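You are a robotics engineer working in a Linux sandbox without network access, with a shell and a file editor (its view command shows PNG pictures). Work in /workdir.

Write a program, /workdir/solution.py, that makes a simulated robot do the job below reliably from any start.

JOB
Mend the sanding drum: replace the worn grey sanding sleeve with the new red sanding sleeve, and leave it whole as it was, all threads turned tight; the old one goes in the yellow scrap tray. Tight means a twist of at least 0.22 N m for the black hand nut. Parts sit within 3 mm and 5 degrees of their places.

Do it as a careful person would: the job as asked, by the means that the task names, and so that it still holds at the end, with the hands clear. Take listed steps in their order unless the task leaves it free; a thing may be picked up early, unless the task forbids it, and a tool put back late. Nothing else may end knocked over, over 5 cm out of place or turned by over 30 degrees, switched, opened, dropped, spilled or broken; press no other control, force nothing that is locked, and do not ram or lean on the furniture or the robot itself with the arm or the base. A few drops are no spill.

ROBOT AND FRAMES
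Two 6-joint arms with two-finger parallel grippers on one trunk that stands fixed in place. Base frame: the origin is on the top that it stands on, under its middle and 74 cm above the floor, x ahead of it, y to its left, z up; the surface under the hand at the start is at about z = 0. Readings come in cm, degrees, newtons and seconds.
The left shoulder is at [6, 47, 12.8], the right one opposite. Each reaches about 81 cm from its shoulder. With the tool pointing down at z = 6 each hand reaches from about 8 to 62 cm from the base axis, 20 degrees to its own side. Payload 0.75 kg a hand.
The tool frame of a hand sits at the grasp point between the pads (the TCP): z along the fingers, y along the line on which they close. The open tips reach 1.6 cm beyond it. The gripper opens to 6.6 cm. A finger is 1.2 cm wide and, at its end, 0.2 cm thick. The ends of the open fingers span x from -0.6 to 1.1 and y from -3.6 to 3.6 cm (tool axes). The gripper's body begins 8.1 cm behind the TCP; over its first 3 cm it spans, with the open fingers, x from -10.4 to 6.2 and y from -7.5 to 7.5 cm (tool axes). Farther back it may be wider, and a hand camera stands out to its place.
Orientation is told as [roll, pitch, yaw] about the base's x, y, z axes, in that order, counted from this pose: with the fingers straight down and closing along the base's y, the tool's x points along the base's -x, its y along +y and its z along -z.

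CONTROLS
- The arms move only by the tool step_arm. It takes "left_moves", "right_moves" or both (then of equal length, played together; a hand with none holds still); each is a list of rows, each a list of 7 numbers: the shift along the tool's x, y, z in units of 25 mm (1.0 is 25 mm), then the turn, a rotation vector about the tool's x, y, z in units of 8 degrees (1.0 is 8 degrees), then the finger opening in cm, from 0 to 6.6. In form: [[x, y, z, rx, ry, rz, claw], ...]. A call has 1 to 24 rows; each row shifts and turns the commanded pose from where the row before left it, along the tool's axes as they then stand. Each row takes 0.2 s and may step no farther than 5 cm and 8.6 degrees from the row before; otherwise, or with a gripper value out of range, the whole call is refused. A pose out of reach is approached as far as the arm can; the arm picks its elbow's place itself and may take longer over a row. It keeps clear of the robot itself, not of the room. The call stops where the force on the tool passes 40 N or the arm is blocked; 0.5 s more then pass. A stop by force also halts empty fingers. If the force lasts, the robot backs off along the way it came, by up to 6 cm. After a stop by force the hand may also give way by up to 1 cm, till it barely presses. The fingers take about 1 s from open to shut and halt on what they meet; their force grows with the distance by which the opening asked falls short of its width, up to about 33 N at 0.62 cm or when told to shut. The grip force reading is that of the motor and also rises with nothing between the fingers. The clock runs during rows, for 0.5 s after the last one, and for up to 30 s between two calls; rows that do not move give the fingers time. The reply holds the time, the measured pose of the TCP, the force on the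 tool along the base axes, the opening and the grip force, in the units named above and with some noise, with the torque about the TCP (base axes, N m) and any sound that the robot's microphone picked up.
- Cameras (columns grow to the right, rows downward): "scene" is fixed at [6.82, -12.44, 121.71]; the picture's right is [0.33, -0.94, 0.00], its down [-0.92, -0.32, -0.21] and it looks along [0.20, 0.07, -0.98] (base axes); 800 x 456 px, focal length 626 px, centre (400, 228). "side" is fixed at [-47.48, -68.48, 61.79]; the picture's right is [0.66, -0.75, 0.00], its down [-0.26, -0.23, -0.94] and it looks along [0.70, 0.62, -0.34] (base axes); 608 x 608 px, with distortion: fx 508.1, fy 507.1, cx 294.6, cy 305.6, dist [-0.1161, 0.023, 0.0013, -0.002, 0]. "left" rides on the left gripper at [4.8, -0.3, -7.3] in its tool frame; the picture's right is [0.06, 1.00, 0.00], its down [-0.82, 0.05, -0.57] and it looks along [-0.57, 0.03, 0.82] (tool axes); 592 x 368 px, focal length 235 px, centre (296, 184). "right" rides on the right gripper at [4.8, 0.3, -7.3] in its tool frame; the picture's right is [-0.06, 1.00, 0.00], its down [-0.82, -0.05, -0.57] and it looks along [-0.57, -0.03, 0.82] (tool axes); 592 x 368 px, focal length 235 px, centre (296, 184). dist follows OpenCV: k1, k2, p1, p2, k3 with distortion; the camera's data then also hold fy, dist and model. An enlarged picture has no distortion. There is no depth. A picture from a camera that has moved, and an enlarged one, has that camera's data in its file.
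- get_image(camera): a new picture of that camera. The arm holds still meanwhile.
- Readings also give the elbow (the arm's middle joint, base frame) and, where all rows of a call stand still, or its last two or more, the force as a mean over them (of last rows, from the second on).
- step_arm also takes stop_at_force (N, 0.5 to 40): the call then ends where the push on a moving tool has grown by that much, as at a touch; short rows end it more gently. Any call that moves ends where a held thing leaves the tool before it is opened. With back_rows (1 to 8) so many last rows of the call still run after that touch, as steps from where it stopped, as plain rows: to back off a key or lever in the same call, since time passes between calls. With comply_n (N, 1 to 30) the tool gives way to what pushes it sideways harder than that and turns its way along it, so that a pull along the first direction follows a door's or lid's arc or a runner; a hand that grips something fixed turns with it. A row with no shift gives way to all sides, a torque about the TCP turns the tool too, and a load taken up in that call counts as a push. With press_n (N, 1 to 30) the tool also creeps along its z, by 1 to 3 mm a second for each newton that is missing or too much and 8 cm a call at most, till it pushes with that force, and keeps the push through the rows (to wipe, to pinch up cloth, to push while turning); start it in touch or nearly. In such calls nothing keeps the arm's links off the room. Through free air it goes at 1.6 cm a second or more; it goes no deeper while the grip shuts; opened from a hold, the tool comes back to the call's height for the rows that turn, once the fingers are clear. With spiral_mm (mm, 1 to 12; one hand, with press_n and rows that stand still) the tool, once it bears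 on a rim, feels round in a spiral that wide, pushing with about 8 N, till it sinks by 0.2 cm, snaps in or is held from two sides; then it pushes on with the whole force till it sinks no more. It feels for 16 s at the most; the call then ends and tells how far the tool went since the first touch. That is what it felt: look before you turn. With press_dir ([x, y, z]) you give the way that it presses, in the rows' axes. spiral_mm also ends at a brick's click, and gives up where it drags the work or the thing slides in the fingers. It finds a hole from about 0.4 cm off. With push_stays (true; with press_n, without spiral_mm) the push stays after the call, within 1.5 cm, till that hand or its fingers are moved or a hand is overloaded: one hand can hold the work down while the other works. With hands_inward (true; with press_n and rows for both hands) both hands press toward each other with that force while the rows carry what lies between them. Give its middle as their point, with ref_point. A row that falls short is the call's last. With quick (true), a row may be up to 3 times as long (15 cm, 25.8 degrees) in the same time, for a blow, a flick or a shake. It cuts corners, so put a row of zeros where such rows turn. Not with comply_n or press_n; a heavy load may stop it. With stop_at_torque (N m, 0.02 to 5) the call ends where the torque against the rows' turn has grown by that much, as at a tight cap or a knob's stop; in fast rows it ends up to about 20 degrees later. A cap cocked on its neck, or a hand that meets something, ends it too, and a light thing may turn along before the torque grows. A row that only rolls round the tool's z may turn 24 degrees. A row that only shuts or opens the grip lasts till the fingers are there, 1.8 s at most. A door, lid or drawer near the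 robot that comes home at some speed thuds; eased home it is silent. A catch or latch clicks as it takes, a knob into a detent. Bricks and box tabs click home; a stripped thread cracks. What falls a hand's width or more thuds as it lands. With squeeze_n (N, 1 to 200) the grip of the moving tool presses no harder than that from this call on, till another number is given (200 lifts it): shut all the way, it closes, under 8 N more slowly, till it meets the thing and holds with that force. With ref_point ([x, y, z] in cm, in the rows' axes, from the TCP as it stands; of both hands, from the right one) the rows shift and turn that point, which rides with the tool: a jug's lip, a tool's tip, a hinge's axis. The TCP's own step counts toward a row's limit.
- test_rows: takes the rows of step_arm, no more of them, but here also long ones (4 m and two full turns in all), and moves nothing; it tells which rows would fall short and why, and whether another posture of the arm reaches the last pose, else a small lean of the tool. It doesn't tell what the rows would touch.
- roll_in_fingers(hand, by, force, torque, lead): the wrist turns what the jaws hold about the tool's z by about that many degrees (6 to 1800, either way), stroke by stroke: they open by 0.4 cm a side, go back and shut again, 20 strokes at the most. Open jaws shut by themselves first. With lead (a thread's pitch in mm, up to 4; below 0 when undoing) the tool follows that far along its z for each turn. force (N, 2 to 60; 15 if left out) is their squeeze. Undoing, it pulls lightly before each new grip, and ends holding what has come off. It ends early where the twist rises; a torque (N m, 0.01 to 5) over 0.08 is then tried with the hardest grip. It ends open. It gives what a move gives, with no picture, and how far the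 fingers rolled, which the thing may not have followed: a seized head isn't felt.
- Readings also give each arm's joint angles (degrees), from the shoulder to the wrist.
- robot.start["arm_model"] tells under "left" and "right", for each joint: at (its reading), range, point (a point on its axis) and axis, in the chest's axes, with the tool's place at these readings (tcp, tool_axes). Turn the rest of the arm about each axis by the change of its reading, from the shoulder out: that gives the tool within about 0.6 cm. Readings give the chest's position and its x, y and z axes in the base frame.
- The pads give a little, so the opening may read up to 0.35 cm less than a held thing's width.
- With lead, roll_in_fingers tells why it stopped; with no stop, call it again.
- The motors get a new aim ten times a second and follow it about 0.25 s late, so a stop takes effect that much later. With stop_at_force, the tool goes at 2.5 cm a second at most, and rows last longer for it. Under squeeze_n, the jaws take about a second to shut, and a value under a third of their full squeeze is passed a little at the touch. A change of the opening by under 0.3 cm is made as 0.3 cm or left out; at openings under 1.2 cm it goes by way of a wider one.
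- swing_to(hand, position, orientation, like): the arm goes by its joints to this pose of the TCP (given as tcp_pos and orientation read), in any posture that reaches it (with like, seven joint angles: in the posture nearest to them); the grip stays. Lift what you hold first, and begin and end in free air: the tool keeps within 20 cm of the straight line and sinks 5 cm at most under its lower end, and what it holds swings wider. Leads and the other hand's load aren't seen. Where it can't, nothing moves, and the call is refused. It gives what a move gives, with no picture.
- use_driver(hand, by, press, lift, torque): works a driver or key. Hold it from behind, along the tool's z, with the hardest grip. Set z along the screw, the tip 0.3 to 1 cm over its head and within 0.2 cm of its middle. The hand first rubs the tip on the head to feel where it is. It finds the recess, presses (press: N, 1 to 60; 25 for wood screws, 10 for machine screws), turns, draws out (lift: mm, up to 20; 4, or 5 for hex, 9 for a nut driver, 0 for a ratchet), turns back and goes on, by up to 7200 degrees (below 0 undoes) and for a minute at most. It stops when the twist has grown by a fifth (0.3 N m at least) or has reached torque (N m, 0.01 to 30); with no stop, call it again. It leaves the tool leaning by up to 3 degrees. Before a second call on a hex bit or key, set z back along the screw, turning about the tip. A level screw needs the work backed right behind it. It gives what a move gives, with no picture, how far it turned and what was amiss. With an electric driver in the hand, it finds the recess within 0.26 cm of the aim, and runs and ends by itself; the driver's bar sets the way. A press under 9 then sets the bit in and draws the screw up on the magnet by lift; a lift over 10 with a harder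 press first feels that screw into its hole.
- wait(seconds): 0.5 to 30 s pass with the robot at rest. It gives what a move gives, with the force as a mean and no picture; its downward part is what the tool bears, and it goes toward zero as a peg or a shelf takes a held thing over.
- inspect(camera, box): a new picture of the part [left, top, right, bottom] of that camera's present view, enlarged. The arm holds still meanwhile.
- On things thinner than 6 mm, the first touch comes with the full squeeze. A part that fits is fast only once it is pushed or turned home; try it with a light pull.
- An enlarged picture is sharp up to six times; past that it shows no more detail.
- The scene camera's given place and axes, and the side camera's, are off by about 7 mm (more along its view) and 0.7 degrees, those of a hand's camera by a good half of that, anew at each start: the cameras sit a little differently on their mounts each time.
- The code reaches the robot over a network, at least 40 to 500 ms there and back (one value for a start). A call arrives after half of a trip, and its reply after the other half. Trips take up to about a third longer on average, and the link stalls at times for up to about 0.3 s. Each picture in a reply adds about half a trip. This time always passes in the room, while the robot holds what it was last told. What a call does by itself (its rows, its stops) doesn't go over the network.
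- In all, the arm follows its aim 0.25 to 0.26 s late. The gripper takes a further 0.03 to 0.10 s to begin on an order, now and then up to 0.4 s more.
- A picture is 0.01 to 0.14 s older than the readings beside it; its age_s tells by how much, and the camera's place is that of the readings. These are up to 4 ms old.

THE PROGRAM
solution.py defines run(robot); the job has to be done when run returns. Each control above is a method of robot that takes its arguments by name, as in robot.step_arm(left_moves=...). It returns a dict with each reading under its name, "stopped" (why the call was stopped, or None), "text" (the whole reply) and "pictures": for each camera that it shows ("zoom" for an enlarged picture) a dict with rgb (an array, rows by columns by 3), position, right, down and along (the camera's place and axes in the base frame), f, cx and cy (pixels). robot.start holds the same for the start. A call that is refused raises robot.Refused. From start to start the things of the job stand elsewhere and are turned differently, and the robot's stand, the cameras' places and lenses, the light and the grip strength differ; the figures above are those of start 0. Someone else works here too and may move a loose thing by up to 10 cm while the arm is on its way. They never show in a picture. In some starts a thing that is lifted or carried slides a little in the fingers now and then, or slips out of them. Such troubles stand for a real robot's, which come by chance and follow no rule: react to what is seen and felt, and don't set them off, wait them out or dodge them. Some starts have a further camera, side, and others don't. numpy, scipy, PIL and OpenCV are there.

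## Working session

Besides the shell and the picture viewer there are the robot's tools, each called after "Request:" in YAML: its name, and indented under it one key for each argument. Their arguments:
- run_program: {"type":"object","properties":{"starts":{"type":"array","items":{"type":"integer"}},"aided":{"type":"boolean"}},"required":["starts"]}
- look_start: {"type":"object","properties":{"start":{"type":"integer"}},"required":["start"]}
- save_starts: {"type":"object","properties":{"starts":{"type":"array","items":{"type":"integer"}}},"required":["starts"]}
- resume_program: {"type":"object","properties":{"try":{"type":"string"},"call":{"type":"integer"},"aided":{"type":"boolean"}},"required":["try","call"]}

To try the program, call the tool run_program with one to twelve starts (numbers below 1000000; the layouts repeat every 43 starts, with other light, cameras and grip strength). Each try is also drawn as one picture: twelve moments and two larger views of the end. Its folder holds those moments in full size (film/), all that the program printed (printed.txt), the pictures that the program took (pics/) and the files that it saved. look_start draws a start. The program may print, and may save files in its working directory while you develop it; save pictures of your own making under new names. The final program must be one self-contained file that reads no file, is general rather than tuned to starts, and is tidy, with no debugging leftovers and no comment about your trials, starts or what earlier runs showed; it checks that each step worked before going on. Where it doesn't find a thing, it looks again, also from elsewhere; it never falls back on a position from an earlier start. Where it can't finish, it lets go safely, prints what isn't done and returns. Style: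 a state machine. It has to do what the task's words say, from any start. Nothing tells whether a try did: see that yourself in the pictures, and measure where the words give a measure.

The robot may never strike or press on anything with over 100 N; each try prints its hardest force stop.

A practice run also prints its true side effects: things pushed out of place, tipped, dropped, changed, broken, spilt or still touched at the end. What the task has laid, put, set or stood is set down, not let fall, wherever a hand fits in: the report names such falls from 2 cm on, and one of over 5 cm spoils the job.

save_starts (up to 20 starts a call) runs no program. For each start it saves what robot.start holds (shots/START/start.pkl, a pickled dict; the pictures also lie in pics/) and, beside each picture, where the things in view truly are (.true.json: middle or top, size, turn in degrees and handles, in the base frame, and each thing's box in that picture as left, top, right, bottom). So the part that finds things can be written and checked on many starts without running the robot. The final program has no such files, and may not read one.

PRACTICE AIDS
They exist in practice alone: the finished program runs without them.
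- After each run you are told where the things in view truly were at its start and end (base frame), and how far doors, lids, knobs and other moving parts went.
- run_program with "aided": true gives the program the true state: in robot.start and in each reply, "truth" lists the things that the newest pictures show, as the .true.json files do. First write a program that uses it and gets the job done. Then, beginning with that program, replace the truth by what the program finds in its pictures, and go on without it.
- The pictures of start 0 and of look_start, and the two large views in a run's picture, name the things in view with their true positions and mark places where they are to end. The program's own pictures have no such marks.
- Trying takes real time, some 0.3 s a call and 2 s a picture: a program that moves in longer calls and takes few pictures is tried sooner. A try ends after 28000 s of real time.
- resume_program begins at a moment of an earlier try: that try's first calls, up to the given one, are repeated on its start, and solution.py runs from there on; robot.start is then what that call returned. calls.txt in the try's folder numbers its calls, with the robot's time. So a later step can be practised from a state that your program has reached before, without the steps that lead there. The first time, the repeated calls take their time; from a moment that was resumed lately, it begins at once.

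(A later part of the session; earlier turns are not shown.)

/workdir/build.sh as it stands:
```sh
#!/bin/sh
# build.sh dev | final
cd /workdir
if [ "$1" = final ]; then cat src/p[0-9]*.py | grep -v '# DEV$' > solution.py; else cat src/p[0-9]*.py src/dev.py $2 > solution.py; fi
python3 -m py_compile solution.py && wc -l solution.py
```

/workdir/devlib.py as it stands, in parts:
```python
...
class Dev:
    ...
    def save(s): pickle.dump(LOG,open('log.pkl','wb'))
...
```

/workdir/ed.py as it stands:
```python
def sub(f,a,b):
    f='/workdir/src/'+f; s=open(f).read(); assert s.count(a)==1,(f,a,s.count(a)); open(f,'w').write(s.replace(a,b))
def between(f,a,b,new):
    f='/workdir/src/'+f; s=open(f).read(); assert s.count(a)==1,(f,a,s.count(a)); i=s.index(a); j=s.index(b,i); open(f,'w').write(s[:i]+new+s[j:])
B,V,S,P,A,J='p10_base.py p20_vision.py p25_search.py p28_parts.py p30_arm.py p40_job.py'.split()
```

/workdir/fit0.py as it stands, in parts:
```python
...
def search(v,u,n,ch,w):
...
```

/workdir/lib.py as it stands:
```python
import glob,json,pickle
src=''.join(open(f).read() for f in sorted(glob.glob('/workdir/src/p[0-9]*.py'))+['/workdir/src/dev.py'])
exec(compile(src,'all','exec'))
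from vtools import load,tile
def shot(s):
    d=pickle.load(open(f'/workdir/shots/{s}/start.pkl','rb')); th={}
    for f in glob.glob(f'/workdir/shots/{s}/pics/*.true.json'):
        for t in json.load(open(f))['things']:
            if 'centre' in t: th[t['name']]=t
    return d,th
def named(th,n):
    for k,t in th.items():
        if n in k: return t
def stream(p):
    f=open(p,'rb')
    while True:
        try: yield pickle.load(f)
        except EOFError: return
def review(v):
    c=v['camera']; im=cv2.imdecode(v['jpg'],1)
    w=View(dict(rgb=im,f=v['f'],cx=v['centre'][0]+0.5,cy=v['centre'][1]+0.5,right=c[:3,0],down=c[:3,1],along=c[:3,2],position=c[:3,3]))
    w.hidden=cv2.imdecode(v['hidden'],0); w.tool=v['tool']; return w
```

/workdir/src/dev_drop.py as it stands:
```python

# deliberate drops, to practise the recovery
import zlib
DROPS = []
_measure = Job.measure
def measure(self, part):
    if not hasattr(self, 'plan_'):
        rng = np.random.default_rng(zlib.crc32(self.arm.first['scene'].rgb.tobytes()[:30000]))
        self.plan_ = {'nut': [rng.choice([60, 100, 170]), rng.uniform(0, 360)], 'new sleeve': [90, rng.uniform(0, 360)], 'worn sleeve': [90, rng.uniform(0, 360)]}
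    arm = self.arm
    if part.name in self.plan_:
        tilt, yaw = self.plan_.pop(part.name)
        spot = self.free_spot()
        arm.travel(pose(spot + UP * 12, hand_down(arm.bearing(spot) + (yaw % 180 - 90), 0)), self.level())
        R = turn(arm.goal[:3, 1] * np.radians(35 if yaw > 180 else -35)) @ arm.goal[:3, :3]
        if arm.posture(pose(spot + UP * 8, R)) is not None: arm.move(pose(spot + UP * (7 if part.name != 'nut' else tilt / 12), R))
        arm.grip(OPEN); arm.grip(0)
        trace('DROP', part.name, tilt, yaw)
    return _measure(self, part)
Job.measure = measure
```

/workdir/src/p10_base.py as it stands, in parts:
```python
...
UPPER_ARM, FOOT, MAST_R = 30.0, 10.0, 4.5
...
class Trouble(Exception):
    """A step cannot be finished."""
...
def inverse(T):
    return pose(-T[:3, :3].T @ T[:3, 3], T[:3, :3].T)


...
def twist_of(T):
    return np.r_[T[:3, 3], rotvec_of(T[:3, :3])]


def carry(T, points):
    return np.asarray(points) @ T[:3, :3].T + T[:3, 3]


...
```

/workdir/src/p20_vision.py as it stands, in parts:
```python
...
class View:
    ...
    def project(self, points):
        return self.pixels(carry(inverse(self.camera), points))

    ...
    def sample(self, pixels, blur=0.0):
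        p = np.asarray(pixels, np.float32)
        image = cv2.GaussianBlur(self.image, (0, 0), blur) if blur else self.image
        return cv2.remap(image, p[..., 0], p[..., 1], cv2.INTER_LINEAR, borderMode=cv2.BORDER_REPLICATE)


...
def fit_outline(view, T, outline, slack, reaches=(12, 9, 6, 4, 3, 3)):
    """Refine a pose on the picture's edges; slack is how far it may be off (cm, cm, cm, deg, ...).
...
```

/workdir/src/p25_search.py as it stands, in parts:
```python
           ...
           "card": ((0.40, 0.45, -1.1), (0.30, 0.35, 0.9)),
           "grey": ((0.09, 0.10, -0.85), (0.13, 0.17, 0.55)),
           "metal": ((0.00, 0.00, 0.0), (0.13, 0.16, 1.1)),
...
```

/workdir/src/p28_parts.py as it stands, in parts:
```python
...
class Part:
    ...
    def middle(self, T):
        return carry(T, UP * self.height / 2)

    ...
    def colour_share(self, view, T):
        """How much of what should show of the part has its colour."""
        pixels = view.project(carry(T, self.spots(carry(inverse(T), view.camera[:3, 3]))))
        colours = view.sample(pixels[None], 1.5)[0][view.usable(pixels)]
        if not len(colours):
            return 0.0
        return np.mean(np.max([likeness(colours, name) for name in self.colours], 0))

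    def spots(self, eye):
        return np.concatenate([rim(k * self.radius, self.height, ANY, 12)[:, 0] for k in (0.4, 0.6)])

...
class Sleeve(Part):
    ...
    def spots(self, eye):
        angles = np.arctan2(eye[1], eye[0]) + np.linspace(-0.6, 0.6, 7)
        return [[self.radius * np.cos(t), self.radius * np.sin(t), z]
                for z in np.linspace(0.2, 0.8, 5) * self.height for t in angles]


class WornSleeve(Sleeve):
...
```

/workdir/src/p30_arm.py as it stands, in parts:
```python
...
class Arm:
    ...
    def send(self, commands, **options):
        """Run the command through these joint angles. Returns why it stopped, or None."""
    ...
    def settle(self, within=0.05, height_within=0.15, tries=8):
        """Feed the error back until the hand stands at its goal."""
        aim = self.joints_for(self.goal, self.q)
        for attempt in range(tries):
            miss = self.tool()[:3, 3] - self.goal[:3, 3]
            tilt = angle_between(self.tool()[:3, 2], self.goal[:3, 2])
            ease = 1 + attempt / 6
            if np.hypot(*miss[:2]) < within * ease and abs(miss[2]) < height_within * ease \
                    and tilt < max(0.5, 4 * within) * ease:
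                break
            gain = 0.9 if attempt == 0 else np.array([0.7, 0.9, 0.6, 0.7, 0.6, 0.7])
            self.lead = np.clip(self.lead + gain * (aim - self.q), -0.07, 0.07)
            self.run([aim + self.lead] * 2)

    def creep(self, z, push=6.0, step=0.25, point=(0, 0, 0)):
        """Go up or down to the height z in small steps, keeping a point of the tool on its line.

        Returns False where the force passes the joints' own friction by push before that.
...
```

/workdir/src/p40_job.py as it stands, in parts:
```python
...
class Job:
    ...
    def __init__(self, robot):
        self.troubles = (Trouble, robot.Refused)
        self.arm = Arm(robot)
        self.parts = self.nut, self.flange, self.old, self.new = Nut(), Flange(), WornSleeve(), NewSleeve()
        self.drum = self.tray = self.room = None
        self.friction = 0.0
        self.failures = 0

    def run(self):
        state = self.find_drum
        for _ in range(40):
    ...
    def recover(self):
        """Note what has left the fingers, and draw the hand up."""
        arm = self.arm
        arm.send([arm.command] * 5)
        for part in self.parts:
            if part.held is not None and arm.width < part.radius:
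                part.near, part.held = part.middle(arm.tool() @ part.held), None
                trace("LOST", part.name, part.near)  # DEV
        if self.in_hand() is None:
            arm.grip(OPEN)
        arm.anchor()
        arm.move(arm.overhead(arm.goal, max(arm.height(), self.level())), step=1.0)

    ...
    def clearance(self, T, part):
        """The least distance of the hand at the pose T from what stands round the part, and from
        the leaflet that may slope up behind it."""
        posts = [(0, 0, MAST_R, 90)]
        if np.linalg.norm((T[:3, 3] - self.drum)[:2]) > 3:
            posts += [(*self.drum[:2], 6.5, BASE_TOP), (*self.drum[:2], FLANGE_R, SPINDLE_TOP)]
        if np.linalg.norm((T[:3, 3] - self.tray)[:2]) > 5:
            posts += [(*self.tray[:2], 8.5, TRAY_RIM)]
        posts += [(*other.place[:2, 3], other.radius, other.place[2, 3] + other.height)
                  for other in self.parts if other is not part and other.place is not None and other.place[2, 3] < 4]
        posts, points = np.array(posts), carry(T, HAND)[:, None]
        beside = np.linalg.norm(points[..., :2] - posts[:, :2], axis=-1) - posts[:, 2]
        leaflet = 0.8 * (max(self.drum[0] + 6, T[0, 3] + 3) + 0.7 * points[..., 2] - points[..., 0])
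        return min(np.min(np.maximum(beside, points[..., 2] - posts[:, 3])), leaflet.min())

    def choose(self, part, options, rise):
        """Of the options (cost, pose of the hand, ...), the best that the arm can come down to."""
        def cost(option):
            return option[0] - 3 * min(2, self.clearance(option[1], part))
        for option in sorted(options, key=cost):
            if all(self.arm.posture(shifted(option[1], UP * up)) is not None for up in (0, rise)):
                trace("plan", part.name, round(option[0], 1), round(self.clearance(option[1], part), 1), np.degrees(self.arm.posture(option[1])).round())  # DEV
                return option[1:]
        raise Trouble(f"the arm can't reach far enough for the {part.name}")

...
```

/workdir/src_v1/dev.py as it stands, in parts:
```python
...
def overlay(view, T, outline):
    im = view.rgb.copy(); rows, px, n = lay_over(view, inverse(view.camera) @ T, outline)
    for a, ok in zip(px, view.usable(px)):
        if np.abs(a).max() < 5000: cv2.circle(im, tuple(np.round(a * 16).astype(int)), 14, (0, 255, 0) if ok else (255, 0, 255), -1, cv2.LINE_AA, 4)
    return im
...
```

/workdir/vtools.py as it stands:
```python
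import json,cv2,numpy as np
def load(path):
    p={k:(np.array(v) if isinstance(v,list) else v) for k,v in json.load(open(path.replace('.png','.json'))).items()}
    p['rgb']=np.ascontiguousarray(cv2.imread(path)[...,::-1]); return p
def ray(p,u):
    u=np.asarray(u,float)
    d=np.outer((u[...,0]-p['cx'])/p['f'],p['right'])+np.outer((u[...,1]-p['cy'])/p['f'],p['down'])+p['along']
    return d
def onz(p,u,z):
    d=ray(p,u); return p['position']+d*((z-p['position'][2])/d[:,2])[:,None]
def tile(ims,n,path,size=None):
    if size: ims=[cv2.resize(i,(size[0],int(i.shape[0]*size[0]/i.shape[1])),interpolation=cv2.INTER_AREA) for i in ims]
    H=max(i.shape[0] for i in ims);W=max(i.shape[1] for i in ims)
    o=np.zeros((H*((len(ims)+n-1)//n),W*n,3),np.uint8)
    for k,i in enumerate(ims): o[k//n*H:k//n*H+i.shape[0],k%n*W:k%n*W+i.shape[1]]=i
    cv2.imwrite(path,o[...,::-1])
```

View /workdir/viz/a.png

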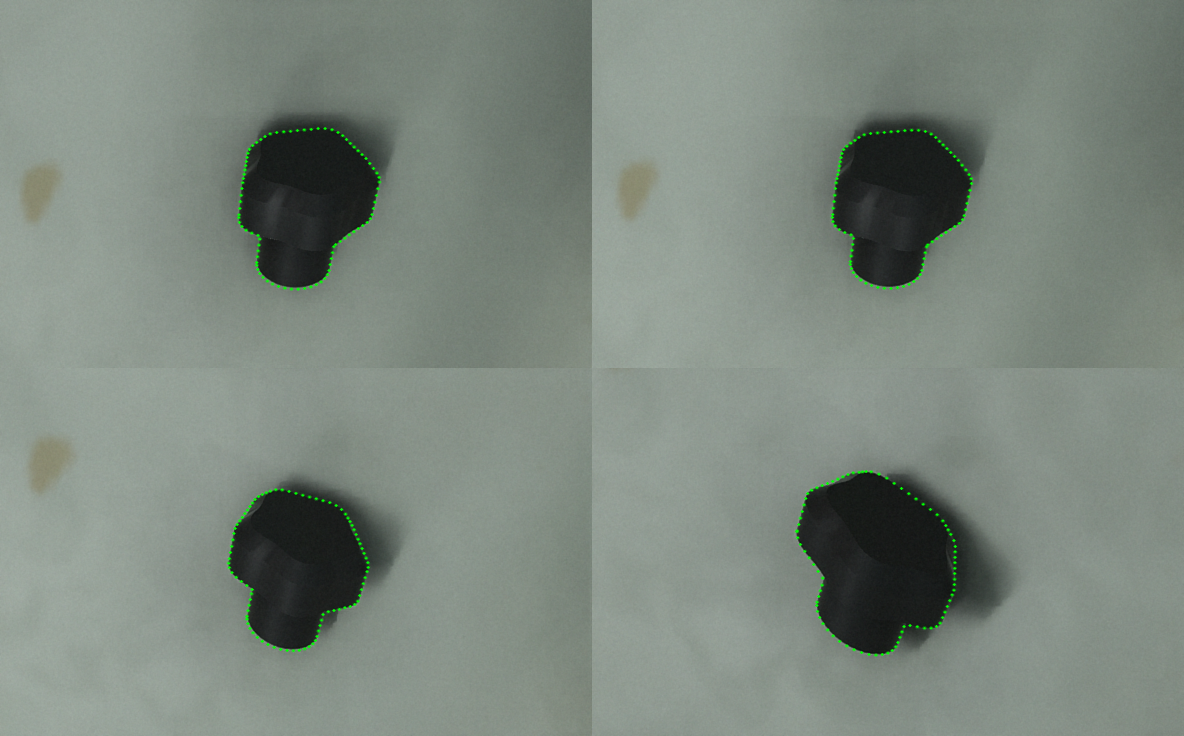

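```bash
cd /workdir && ./build.sh dev src/dev_drop.py
```

```text
1533 solution.py
```

Request:
run_program:
  starts: [24,26,27,28]
  aided: true

```text
start 24: the program ran to its end; ended at 1663 s after 435 calls; force stops 0; side effects: none; picture: runs/018_start24/film.png
truly, at the start (base frame, cm): new red sanding sleeve middle [43.7, 3.1, 3.8], turned -166.0 degrees; aluminium drum flange middle [35.8, 19.7, 12.7], turned -90.0 degrees; black hand nut middle [35.8, 19.7, 15.0], turned -90.0 degrees; worn grey sanding sleeve middle [35.8, 19.7, 8.4], turned -90.0 degrees; yellow scrap tray top [30.8, 39.3, 0.4], turned -80.0 degrees; yellow scrap tray middle [30.8, 39.3, 1.8], turned -80.0 degrees; leaflet middle [59.2, -39.8, 13.3], turned -90.0 degrees; leaflet middle [55.8, 34.8, 13.3], turned -93.0 degrees; cork backing block middle [26.8, -16.8, 1.5], turned -90.0 degrees
truly, at the end (base frame, cm): new red sanding sleeve middle [43.7, 3.1, 3.8], turned -166.0 degrees; aluminium drum flange middle [35.8, 19.7, 12.7], turned -90.0 degrees; black hand nut middle [2.1, 28.4, 1.7], turned -102.0 degrees; worn grey sanding sleeve middle [35.8, 19.7, 8.4], turned -90.0 degrees; yellow scrap tray top [30.8, 39.3, 0.4], turned -80.0 degrees; leaflet middle [55.8, 34.8, 13.3], turned -93.0 degrees; yellow scrap tray middle [30.8, 39.3, 1.8], turned -80.0 degrees; leaflet middle [59.2, -39.8, 13.3], turned -90.0 degrees; cork backing block middle [26.8, -16.8, 1.5], turned -90.0 degrees
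unscrew_nut: the nut has left the fingers
park_nut: the nut isn't in sight
park_nut: the nut isn't in sight
park_nut: the nut isn't in sight
park_nut: the nut isn't in sight
park_nut: the nut isn't in sight
park_nut: the nut isn't in sight
Not done: park nut, park flange, scrap old sleeve, fit new sleeve, fit flange, fit nut, screw nut down, tighten nut, inspect work

start 26: the program ran to its end; ended at 759 s after 562 calls; force stops 0; side effects: none; picture: runs/018_start26/film.png
truly, at the start (base frame, cm): new red sanding sleeve middle [31.3, 1.6, 3.8], turned 49.0 degrees; aluminium drum flange middle [30.8, 14.7, 12.7], turned -90.0 degrees; black hand nut middle [30.8, 14.7, 15.0], turned -90.0 degrees; worn grey sanding sleeve middle [30.8, 14.7, 8.4], turned -90.0 degrees; yellow scrap tray top [30.1, 30.1, 0.4], turned -72.0 degrees; yellow scrap tray middle [30.1, 30.1, 1.8], turned -72.0 degrees; leaflet middle [54.2, -44.8, 13.3], turned -90.0 degrees; leaflet middle [50.4, 14.9, 13.3], turned -89.0 degrees; cork backing block middle [21.8, -21.8, 1.5], turned -90.0 degrees; turned cherry bowl middle [34.8, -16.3, 2.8], turned -90.0 degrees
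truly, at the end (base frame, cm): rubber drum core middle [30.8, 14.7, 8.4], turned -90.0 degrees; new red sanding sleeve middle [31.3, 1.6, 3.8], turned 49.0 degrees; aluminium drum flange middle [16.6, 19.9, 0.6], turned -106.0 degrees; black hand nut middle [17.5, 5.8, 1.7], turned -42.0 degrees; worn grey sanding sleeve middle [45.0, 47.8, 2.2], turned 175.0 degrees; leaflet middle [54.2, -44.8, 13.3], turned -90.0 degrees; yellow scrap tray middle [30.1, 30.1, 1.8], turned -72.0 degrees; cork backing block middle [21.8, -21.8, 1.5], turned -90.0 degrees; turned cherry bowl middle [34.8, -16.3, 2.8], turned -90.0 degrees; leaflet middle [50.4, 14.9, 13.3], turned -89.0 degrees
unscrew_nut: the nut has left the fingers
scrap_old_sleeve: the worn sleeve has left the fingers
scrap_old_sleeve: the worn sleeve isn't in sight
scrap_old_sleeve: the worn sleeve isn't in sight
scrap_old_sleeve: the worn sleeve isn't in sight
scrap_old_sleeve: the worn sleeve isn't in sight
scrap_old_sleeve: the worn sleeve isn't in sight
Not done: scrap old sleeve, fit new sleeve, fit flange, fit nut, screw nut down, tighten nut, inspect work

start 27: the program ran to its end; ended at 550 s after 215 calls; force stops 0; side effects: none; picture: runs/018_start27/film.png
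truly, at the start (base frame, cm): new red sanding sleeve middle [19.0, 9.6, 3.8], turned -85.0 degrees; aluminium drum flange middle [40.8, 14.7, 12.7], turned -90.0 degrees; black hand nut middle [40.8, 14.7, 15.0], turned -90.0 degrees; worn grey sanding sleeve middle [40.8, 14.7, 8.4], turned -90.0 degrees; yellow scrap tray top [34.4, 31.2, 0.4], turned -117.0 degrees; yellow scrap tray middle [34.4, 31.2, 1.8], turned -117.0 degrees; leaflet middle [56.6, 21.7, 13.3], turned -90.0 degrees; cork backing block middle [31.8, -21.8, 1.5], turned -90.0 degrees; leaflet middle [64.2, -44.8, 13.3], turned -90.0 degrees
truly, at the end (base frame, cm): new red sanding sleeve middle [19.0, 9.6, 3.8], turned -85.0 degrees; aluminium drum flange middle [40.8, 14.7, 12.7], turned -90.0 degrees; black hand nut middle [10.7, 18.2, 2.0], turned 129.0 degrees; worn grey sanding sleeve middle [40.8, 14.7, 8.4], turned -90.0 degrees; yellow scrap tray top [34.4, 31.2, 0.4], turned -117.0 degrees; yellow scrap tray middle [34.4, 31.2, 1.8], turned -117.0 degrees; cork backing block middle [31.8, -21.8, 1.5], turned -90.0 degrees; leaflet middle [64.2, -44.8, 13.3], turned -90.0 degrees
unscrew_nut: the nut has left the fingers
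park_nut: the arm stopped: out of reach
park_nut: the arm stopped: out of reach
park_nut: the arm stopped: out of reach
park_nut: the arm stopped: out of reach
park_nut: the arm stopped: out of reach
park_nut: the arm stopped: out of reach
Not done: park nut, park flange, scrap old sleeve, fit new sleeve, fit flange, fit nut, screw nut down, tighten nut, inspect work

start 28: the program ran to its end; ended at 886 s after 461 calls; force stops 5, the hardest at 44 N; side effects: none; picture: runs/018_start28/film.png
truly, at the start (base frame, cm): new red sanding sleeve middle [13.3, 6.1, 3.8], turned -105.0 degrees; aluminium drum flange middle [30.8, 14.7, 12.7], turned -90.0 degrees; black hand nut middle [30.8, 14.7, 15.0], turned -90.0 degrees; worn grey sanding sleeve middle [30.8, 14.7, 8.4], turned -90.0 degrees; yellow scrap tray top [28.5, 34.4, 0.4], turned -105.0 degrees; leaflet middle [54.2, -44.8, 13.3], turned -90.0 degrees; yellow scrap tray middle [28.5, 34.4, 1.8], turned -105.0 degrees; leaflet middle [49.5, 23.6, 13.3], turned -90.0 degrees; cork backing block middle [21.8, -21.8, 1.5], turned -90.0 degrees; turned cherry bowl middle [34.8, -16.3, 2.8], turned -90.0 degrees
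truly, at the end (base frame, cm): rubber drum core middle [30.8, 14.7, 8.4], turned -90.0 degrees; new red sanding sleeve middle [13.3, 6.1, 3.8], turned -105.0 degrees; aluminium drum flange middle [8.4, 15.0, 0.6], turned -123.0 degrees; black hand nut middle [17.1, 19.4, 1.7], turned 18.0 degrees; worn grey sanding sleeve middle [23.1, 9.7, 2.2], turned -168.0 degrees; yellow scrap tray top [28.5, 34.4, 0.4], turned -105.0 degrees; leaflet middle [49.5, 23.6, 13.3], turned -90.0 degrees; yellow scrap tray middle [28.5, 34.4, 1.8], turned -105.0 degrees; turned cherry bowl middle [34.8, -16.3, 2.8], turned -90.0 degrees; leaflet middle [54.2, -44.8, 13.3], turned -90.0 degrees; cork backing block middle [21.8, -21.8, 1.5], turned -90.0 degrees
unscrew_nut: the nut has left the fingers
park_nut: the fingers met something at the nut
scrap_old_sleeve: the worn sleeve has left the fingers
scrap_old_sleeve: the arm stopped: stopped in row 2 (left hand): the force on the tool passed its limit at 44 N (the readings are from after the stop); the commanded pose is now the measured one
scrap_old_sleeve: the arm stopped: stopped in row 2 (left hand): the force on the tool passed its limit at 40 N (the readings are from after the stop); the commanded pose is now the measured one
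scrap_old_sleeve: the arm stopped: stopped in row 2 (left hand): the force on the tool passed its limit at 43 N (the readings are from after the stop); the commanded pose is now the measured one
scrap_old_sleeve: the arm stopped: stopped in row 2 (left hand): the force on the tool passed its limit at 42 N (the readings are from after the stop); the commanded pose is now the measured one
scrap_old_sleeve: the arm stopped: stopped in row 2 (left hand): the force on the tool passed its limit at 42 N (the readings are from after the stop); the commanded pose is now the measured one
Not done: scrap old sleeve, fit new sleeve, fit flange, fit nut, screw nut down, tighten nut, inspect work
```

```bash
cd /workdir; for s in 27 28; do echo == $s; grep -n -E "^# (TROUBLE|LOST|DROP|plan)" runs/018_start$s/trace.txt | cut -c1-130; done; n=$(grep -n "TROUBLE park_nut" runs/018_start27/trace.txt | head -1 | cut -d: -f1); sed -n "$((n-6)),$((n+8))p" runs/018_start27/trace.txt | cut -c1-420
```

```text
== 27
105:# DROP nut 100 133.1749574299374
106:# TROUBLE unscrew_nut the nut has left the fingers
108:# LOST nut [11.75 18.44  7.16]
127:# plan nut -4.8 2.6 [ 51.  16. 131.  37.  72.  27.]
142:# plan nut 0.4 6.4 [  50.    6.  142.   64.   55. -139.]
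174:# plan nut -4.5 2.1 [100.  26. 110. -27.  83. -26.]
179:# TROUBLE park_nut the arm stopped: out of reach
196:# plan nut -4.5 2.0 [101.  26. 109. -27.  83. -26.]
201:# TROUBLE park_nut the arm stopped: out of reach
218:# plan nut -4.4 2.4 [101.  25. 111. -27.  82. -27.]
223:# TROUBLE park_nut the arm stopped: out of reach
240:# plan nut -4.5 2.0 [101.  26. 109. -27.  83. -26.]
245:# TROUBLE park_nut the arm stopped: out of reach
262:# plan nut -4.4 2.3 [101.  25. 110. -27.  82. -27.]
267:# TROUBLE park_nut the arm stopped: out of reach
284:# plan nut -4.5 2.0 [101.  26. 109. -27.  83. -26.]
289:# TROUBLE park_nut the arm stopped: out of reach
== 28
108:# DROP nut 100 356.679163116527
109:# TROUBLE unscrew_nut the nut has left the fingers
111:# LOST nut [16.45 19.09  7.92]
129:# plan nut -4.8 0.9 [ 82.  16. 128. -46.  66. 144.]
139:# TROUBLE park_nut the fingers met something at the nut
155:# plan nut -4.8 3.5 [100.   7. 147. -60.  55. -31.]
176:# plan nut 0.4 6.4 [ 98.   6. 141. -63.  54. 139.]
218:# plan nut 0.0 4.1 [  67.    3.  129.    1.   46. -121.]
238:# plan nut 0.4 3.4 [ 87.  26. 112. -28.  79. 153.]
287:# plan nut -4.5 3.7 [ 87.  26. 109. -26.  82. -28.]
308:# plan nut 0.4 6.3 [ 97.   6. 141. -61.  52. 136.]
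345:# plan nut 0.0 3.2 [ 68.   2. 129.   1.  48.  -0.]
371:# plan nut 0.0 3.2 [ 68.   2. 128.   1.  48.  -0.]
403:# plan flange 0.0 9.1 [52. 11. 92.  1. 75. -0.]
440:# plan flange 0.0 2.8 [ 86.   7. 124.   1.  46.  -0.]
469:# plan worn sleeve 0.0 7.4 [52. 13. 97.  1. 68. -0.]
523:# DROP worn sleeve 90 272.06501762285137
524:# TROUBLE scrap_old_sleeve the worn sleeve has left the fingers
526:# LOST worn sleeve [23.82  3.61  9.55]
543:# plan worn sleeve -4.5 -1.0 [ 68.  51.  59.  -6. 113. -10.]
552:# TROUBLE scrap_old_sleeve the arm stopped: stopped in row 2 (left hand): the force on the tool passed its limit at 44 N (the 
571:# plan worn sleeve 0.0 -1.3 [ 65.  20. 102.   1.  56. -13.]
578:# TROUBLE scrap_old_sleeve the arm stopped: stopped in row 2 (left hand): the force on the tool passed its limit at 40 N (the 
598:# plan worn sleeve 0.0 -1.2 [ 65.  20. 102.   1.  56. -12.]
605:# TROUBLE scrap_old_sleeve the arm stopped: stopped in row 2 (left hand): the force on the tool passed its limit at 43 N (the 
625:# plan worn sleeve 0.0 -1.2 [ 65.  20. 102.   1.  56. -13.]
633:# TROUBLE scrap_old_sleeve the arm stopped: stopped in row 2 (left hand): the force on the tool passed its limit at 42 N (the 
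652:# plan worn sleeve 0.0 -1.2 [ 65.  20. 102.   1.  56. -12.]
660:# TROUBLE scrap_old_sleeve the arm stopped: stopped in row 2 (left hand): the force on the tool passed its limit at 42 N (the 
# sight 0.76 nut [10.65 17.95  1.82] 90.0 | true [10.7, 18.2, 2.0] 90 
# plan nut -4.5 2.1 [100.  26. 110. -27.  83. -26.]
129 step_arm n20  t308.8 [9.63, 17.18, 21.14] [0.1, -0.2, -139.5] F[0.6, 0.3, 3.7] Mz0.06 w6.55 g0.0 
130 step_arm n9  t311.3 [9.63, 17.37, 7.12] [-0.1, 44.8, -139.9] F[3.0, 9.0, 0.4] Mz0.03 w6.55 g0.1 
131 step_arm n2  t312.4 [9.62, 17.2, 7.38] [0.2, 45.0, -139.5] F[2.1, 6.1, -0.6] Mz-0.06 w6.55 g0.0 
132 step_arm n8  t314.1 [9.55, 17.02, 4.43] [1.2, 44.7, -138.9] F[1.0, -0.8, 4.0] Mz0.13 w6.55 g0.1 ["left hand out of reach, approached as far as the arm can: row 5 (row 5: the arm would meet the robot's body; short by 1.0 cm and 0.0 degrees)"]
# TROUBLE park_nut the arm stopped: out of reach
133 step_arm n5  t315.7 [9.55, 17.04, 4.4] [1.2, 44.8, -138.9] F[1.2, -1.0, 4.3] Mz0.11 w6.55 g0.1 
134 step_arm n3 {'squeeze_n': 200} t317.0 [9.55, 17.06, 4.38] [1.1, 44.8, -139.0] F[0.6, -0.1, 2.4] Mz0.08 w6.55 g0.1 
135 step_arm n19  t321.5 [9.4, 16.95, 19.28] [-1.4, 1.3, -139.8] F[0.8, -2.2, -4.6] Mz-0.04 w6.55 g0.0 
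# state park_nut
136 step_arm n3  t322.7 [9.4, 17.05, 20.13] [-1.3, 1.3, -139.7] F[1.3, -1.5, -4.7] Mz-0.05 w6.55 g0.0 
137 step_arm n24  t328.2 [32.24, 15.24, 22.05] [-0.2, 0.5, -59.5] F[-7.0, 7.8, -4.6] Mz-0.01 w6.55 g0.0 
138 step_arm n7  t330.3 [37.51, 17.16, 21.56] [-0.2, 0.4, -42.9] F[-8.0, 6.5, -4.3] Mz0.0 w6.55 g0.1 
139 inspect {'camera': 'left', 'box': [150, 85, 456, 276]}
```

```bash
cd /workdir && n=$(grep -n "TROUBLE scrap_old_sleeve the arm stopped" runs/018_start28/trace.txt | head -1 | cut -d: -f1); sed -n "$((n-12)),$((n+14))p" runs/018_start28/trace.txt | cut -c1-260; echo; grep -E "^# (sight|LOST|DROP)" runs/018_start26/trace.txt | grep worn | cut -c1-120 | head -30
```

```text
369 step_arm n7  t723.6 [28.43, 14.67, 28.37] [-1.3, -0.7, -55.3] F[4.3, -6.5, 1.1] Mz0.02 w6.6 g0.0 
370 inspect {'camera': 'left', 'box': [175, 39, 305, 119]}
# sight 0.82 worn sleeve [23.2   9.8   2.33] 90.0 | true [23.1, 9.7, 2.2] 90 
# plan worn sleeve -4.5 -1.0 [ 68.  51.  59.  -6. 113. -10.]
371 step_arm n11  t727.0 [23.23, 8.92, 21.96] [-0.6, -2.4, -77.7] F[-2.5, 5.4, -2.8] Mz0.05 w6.6 g0.2 
372 step_arm n9  t729.5 [23.38, 8.82, 8.29] [-1.4, 42.9, -78.8] F[-4.6, 12.3, -1.0] Mz-0.01 w6.6 g0.1 
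373 step_arm n2  t730.6 [23.28, 8.8, 8.24] [-1.2, 43.0, -78.6] F[-0.3, -0.9, 1.3] Mz-0.02 w6.6 g0.1 
374 step_arm n8  t732.9 [23.29, 8.71, 4.21] [0.6, 42.5, -76.9] F[4.8, -15.9, 16.5] Mz-0.09 w6.6 g0.0 
375 step_arm n2  t734.0 [23.28, 8.71, 4.2] [0.7, 42.4, -76.9] F[0.2, -4.6, 21.1] Mz-0.21 w6.6 g0.0 
376 step_arm n2  t735.0 [23.27, 8.71, 4.19] [0.6, 42.4, -76.9] F[6.8, -17.2, 30.9] Mz-0.37 w6.6 g0.1 
377 step_arm n2  t736.1 [23.26, 8.71, 4.19] [0.5, 42.4, -77.1] F[0.0, -1.0, 34.0] Mz-0.3 w6.6 g0.0 
378 step_arm n2  t737.3 [23.3, 8.73, 4.23] [0.6, 42.4, -77.0] F[-0.1, 0.2, 2.2] Mz-0.06 w6.6 g0.0 ['stops so far: 1, the hardest at 44 N', 'stopped in row 2 (left hand): the force on the tool passed its limit at 44 N (the readings are from after the stop); the
# TROUBLE scrap_old_sleeve the arm stopped: stopped in row 2 (left hand): the force on the tool passed its limit at 44 N (the readings are from after the stop); the commanded pose is now the measured one
379 step_arm n5  t739.1 [23.29, 8.73, 4.23] [0.6, 42.4, -77.0] F[-0.7, 1.3, 0.8] Mz0.01 w6.6 g0.1 ['stops so far: 1, the hardest at 44 N']
380 step_arm n3 {'squeeze_n': 200} t740.3 [23.29, 8.73, 4.24] [0.6, 42.4, -77.0] F[-0.7, 0.5, 0.2] Mz-0.02 w6.6 g0.1 ['stops so far: 1, the hardest at 44 N']
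381 step_arm n19  t744.9 [23.2, 8.53, 20.18] [-0.9, -0.9, -77.1] F[4.7, -11.3, 2.7] Mz0.04 w6.6 g0.1 ['stops so far: 1, the hardest at 44 N']
# state scrap_old_sleeve
382 step_arm n18  t749.2 [20.21, 25.92, 29.09] [-1.3, -1.7, -55.9] F[2.5, -5.1, 2.9] Mz-0.01 w6.6 g0.1 ['stops so far: 1, the hardest at 44 N']
383 get_image {'camera': 'left'}
# tray 0.8203231 [28.6 34.8  0. ] [28.5, 34.4, 1.8]
384 step_arm n8  t751.9 [28.15, 34.82, 28.99] [-2.2, -1.5, -28.6] F[2.3, -2.9, 1.1] Mz0.02 w6.6 g0.1 ['stops so far: 1, the hardest at 44 N']
385 get_image {'camera': 'left'}
386 step_arm n17  t756.3 [20.06, 16.13, 29.46] [-1.4, -2.1, -65.2] F[-1.8, 8.2, -6.4] Mz-0.04 w6.6 g0.1 ['stops so far: 1, the hardest at 44 N']
387 get_image {'camera': 'left'}
388 inspect {'camera': 'left', 'box': [305, 94, 425, 168]}
# sight 0.25 worn sleeve [33.43 12.07  2.29] 90.0 | true [23.1, 9.7, 2.2] 90 
389 inspect {'camera': 'left', 'box': [235, 81, 362, 160]}

# DROP worn sleeve 90 348.9144960387147
# LOST worn sleeve [41.42 44.54  6.3 ]
# sight 0.43 worn sleeve [45.04 47.86  2.34] 90.0 | true [45.0, 47.8, 2.2] 90 
# sight 0.10 worn sleeve [48.11 36.39  2.29] 90.0 | true [45.0, 47.8, 2.2] 90 
# sight 0.21 worn sleeve [30.69 12.42  3.75] 0.0 | true [45.0, 47.8, 2.2] 90 
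# sight 0.14 worn sleeve [52.1  34.24  2.78] 86.0 | true [45.0, 47.8, 2.2] 90 
# sight 0.46 worn sleeve [45.04 47.85  2.35] 89.0 | true [45.0, 47.8, 2.2] 90 
# sight 0.04 worn sleeve [31.16 12.21  2.18] 92.0 | true [45.0, 47.8, 2.2] 90 
# sight 0.04 worn sleeve [30.62  7.93  2.23] 90.0 | true [45.0, 47.8, 2.2] 90 
# sight 0.14 worn sleeve [44.78 45.83  2.48] 87.0 | true [45.0, 47.8, 2.2] 90 
# sight 0.26 worn sleeve [44.83 46.18  3.75] 0.0 | true [45.0, 47.8, 2.2] 90 
# sight 0.06 worn sleeve [48.19 37.84  2.14] 93.0 | true [45.0, 47.8, 2.2] 90 
# sight 0.49 worn sleeve [36.87 28.37  2.21] 91.0 | true [45.0, 47.8, 2.2] 90 
# sight 0.05 worn sleeve [55.94 37.1   2.08] 93.0 | true [45.0, 47.8, 2.2] 90 
# sight 0.41 worn sleeve [45.07 47.84  2.36] 89.0 | true [45.0, 47.8, 2.2] 90 
# sight 0.16 worn sleeve [30.32 12.01  2.31] 90.0 | true [45.0, 47.8, 2.2] 90 
# sight 0.18 worn sleeve [45.34 50.51  2.23] 90.0 | true [45.0, 47.8, 2.2] 90 
# sight 0.15 worn sleeve [32.18  8.84  2.28] 90.0 | true [45.0, 47.8, 2.2] 90 
# sight 0.17 worn sleeve [31.62 13.98  2.46] 88.0 | true [45.0, 47.8, 2.2] 90 
# sight 0.50 worn sleeve [56.51 20.95  2.28] 91.0 | true [45.0, 47.8, 2.2] 90 
# sight 0.08 worn sleeve [50.97 29.21  2.42] 89.0 | true [45.0, 47.8, 2.2] 90 
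# sight 0.14 worn sleeve [48.53 16.76  2.36] 89.0 | true [45.0, 47.8, 2.2] 90 
# sight 0.21 worn sleeve [43.54 46.53  2.43] 89.0 | true [45.0, 47.8, 2.2] 90 
# sight 0.15 worn sleeve [40.96 30.8   2.26] 91.0 | true [45.0, 47.8, 2.2] 90 
# sight 0.05 worn sleeve [32.5  10.86  2.07] 90.0 | true [45.0, 47.8, 2.2] 90 
# sight 0.11 worn sleeve [35.34 12.16  2.52] 90.0 | true [45.0, 47.8, 2.2] 90 
# sight 0.35 worn sleeve [42.07 28.78  2.6 ] 89.0 | true [45.0, 47.8, 2.2] 90 
# sight 0.17 worn sleeve [32.95 20.64  2.4 ] 89.0 | true [45.0, 47.8, 2.2] 90 
# sight 0.03 worn sleeve [16.41  5.04  2.46] 88.0 | true [45.0, 47.8, 2.2] 90 
# sight 0.16 worn sleeve [28.14 20.78  2.32] 90.0 | true [45.0, 47.8, 2.2] 90 
```

```bash
cd /workdir && python3 - <<'E'
from lib import *
vs=[v for v in stream('runs/018_start26/views.pkl') if v['tag'].startswith('sight') and v.get('part')=='worn sleeve' and np.linalg.norm(WornSleeve().middle(v['T'])[:2]-[45,47.8])<0.5][:4]
ims=[]; p=WornSleeve()
for v in vs:
    w=review(v); T,share=fit_outline(w,v['T'],sleeve_outline,[.3,.3,.3,5,5,12],(4,3,3))
    px=w.project(carry(T,p.spots(carry(inverse(T),w.camera[:3,3])))); c=w.sample(px[None],1.5)[0]
    print(v['tag'],round(share,2),round(p.colour_share(w,T),2),np.median(c,0), w.camera[:3,3])
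    ims.append(overlay(w,v['T'],sleeve_outline))
from PIL import Image
Image.fromarray(np.vstack([np.hstack(ims[:2]),np.hstack(ims[2:])])).save('viz/a.png')
E
```

```text
sight 0.43 0.8 0.26 [0.81 0.77 0.74] [29.96 44.87 35.67]
sight 0.46 0.63 0.36 [0.78 0.73 0.72] [26.48 41.27 35.46]
sight 0.41 0.57 0.31 [0.8  0.75 0.73] [22.18 33.18 35.44]
sight 0.46 0.84 0.28 [0.81 0.75 0.73] [29.8  44.74 35.35]
```

View /workdir/viz/a.png

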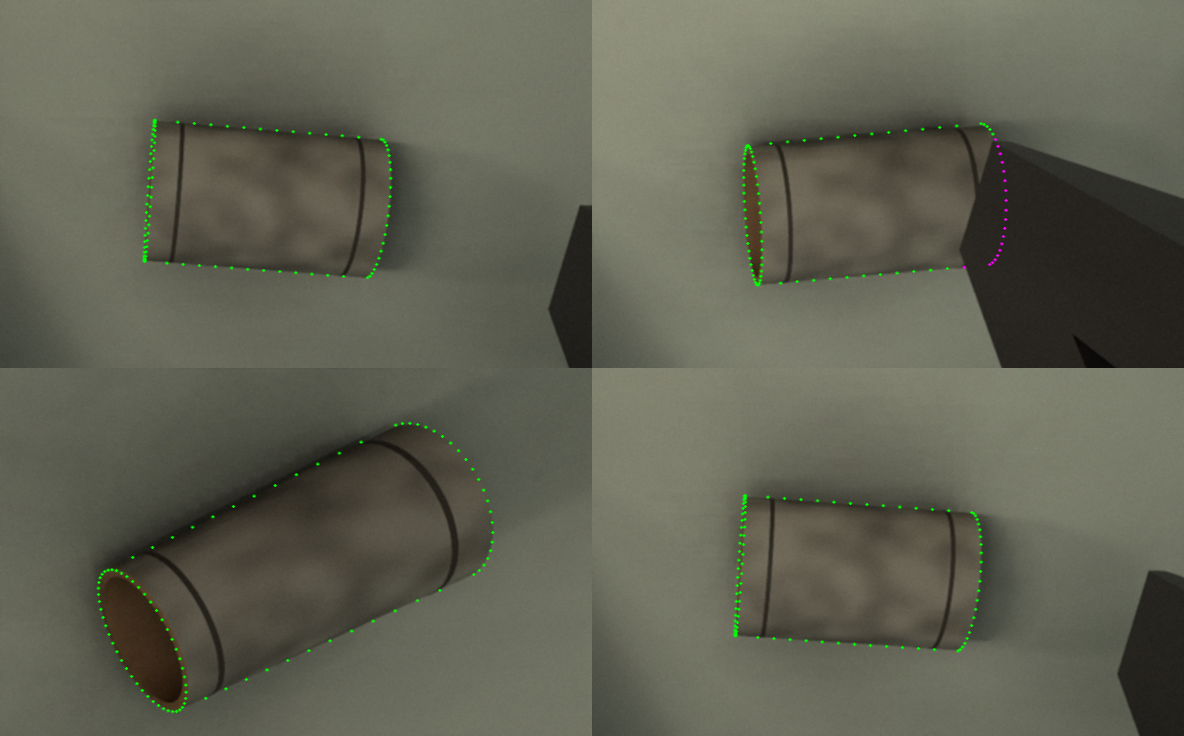

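```bash
cd /workdir && python3 - <<'E'
from ed import *
sub(S,'''"grey": ((0.09, 0.10, -0.85), (0.13, 0.17, 0.55)),''','''"grey": ((0.09, 0.10, -0.7), (0.13, 0.17, 0.7)),''')
sub(A,'''            self.run([aim + self.lead] * 2)

    def creep''','''            self.run([aim + self.lead] * 2)
            if self.force[2] > 18:
                raise Trouble("the hand rests on something")

    def creep''')
sub(J,"posts = [(0, 0, MAST_R, 90)]","posts = [(0, 0, MAST_R + 2, 90)]")
sub(J,'''        """Of the options (cost, pose of the hand, ...), the best that the arm can come down to."""
        def cost(option):
            return option[0] - 3 * min(2, self.clearance(option[1], part))
''','''        """Of the options (cost, pose of the hand, ...), the best that the arm can come down to,
        away from poses in which it has been stopped."""
        def cost(option):
            stops = sum(np.linalg.norm(twist_of(inverse(stop) @ option[1]) / [4, 4, 4, 0.2, 0.2, 0.2]) < 1
                        for stop in self.stops)
            return option[0] + 3 * stops - 3 * min(2, self.clearance(option[1], part))
''')
sub(J,'''        self.failures = 0

    def run''','''        self.failures = 0
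        self.stops = []

    def run''')
sub(J,'''        arm.send([arm.command] * 5)
''','''        self.stops.append(arm.goal)
        arm.send([arm.command] * 5)
''')
E
grep -n "Fz\|F\[" runs/015_start22/trace.txt | grep " n2 " | python3 -c "
import sys,re
z=[float(re.search(r'F\[(.*?)\]',l).group(1).split(',')[2]) for l in sys.stdin]; print(len(z),max(z),min(z))"
for d in runs/01[2-5]_start*; do grep "F\[" $d/trace.txt | grep " n2 " ; done | python3 -c "
import sys,re
z=sorted(float(re.search(r'F\[(.*?)\]',l).group(1).split(',')[2]) for l in sys.stdin); print(len(z),z[-12:])"
./build.sh dev
```

```text
77 5.1 -5.9
1099 [4.9, 4.9, 5.0, 5.0, 5.1, 5.2, 5.2, 5.3, 5.4, 5.6, 5.6, 6.8]
1520 solution.pygrep: runs/012_start4/trace.txt: No such file or directory
```

```bash
cd /workdir && sed -i 's/if self.force\[2\] > 18:/if self.force[2] > 15:/' src/p30_arm.py && ./build.sh dev
```

```text
1520 solution.py
```

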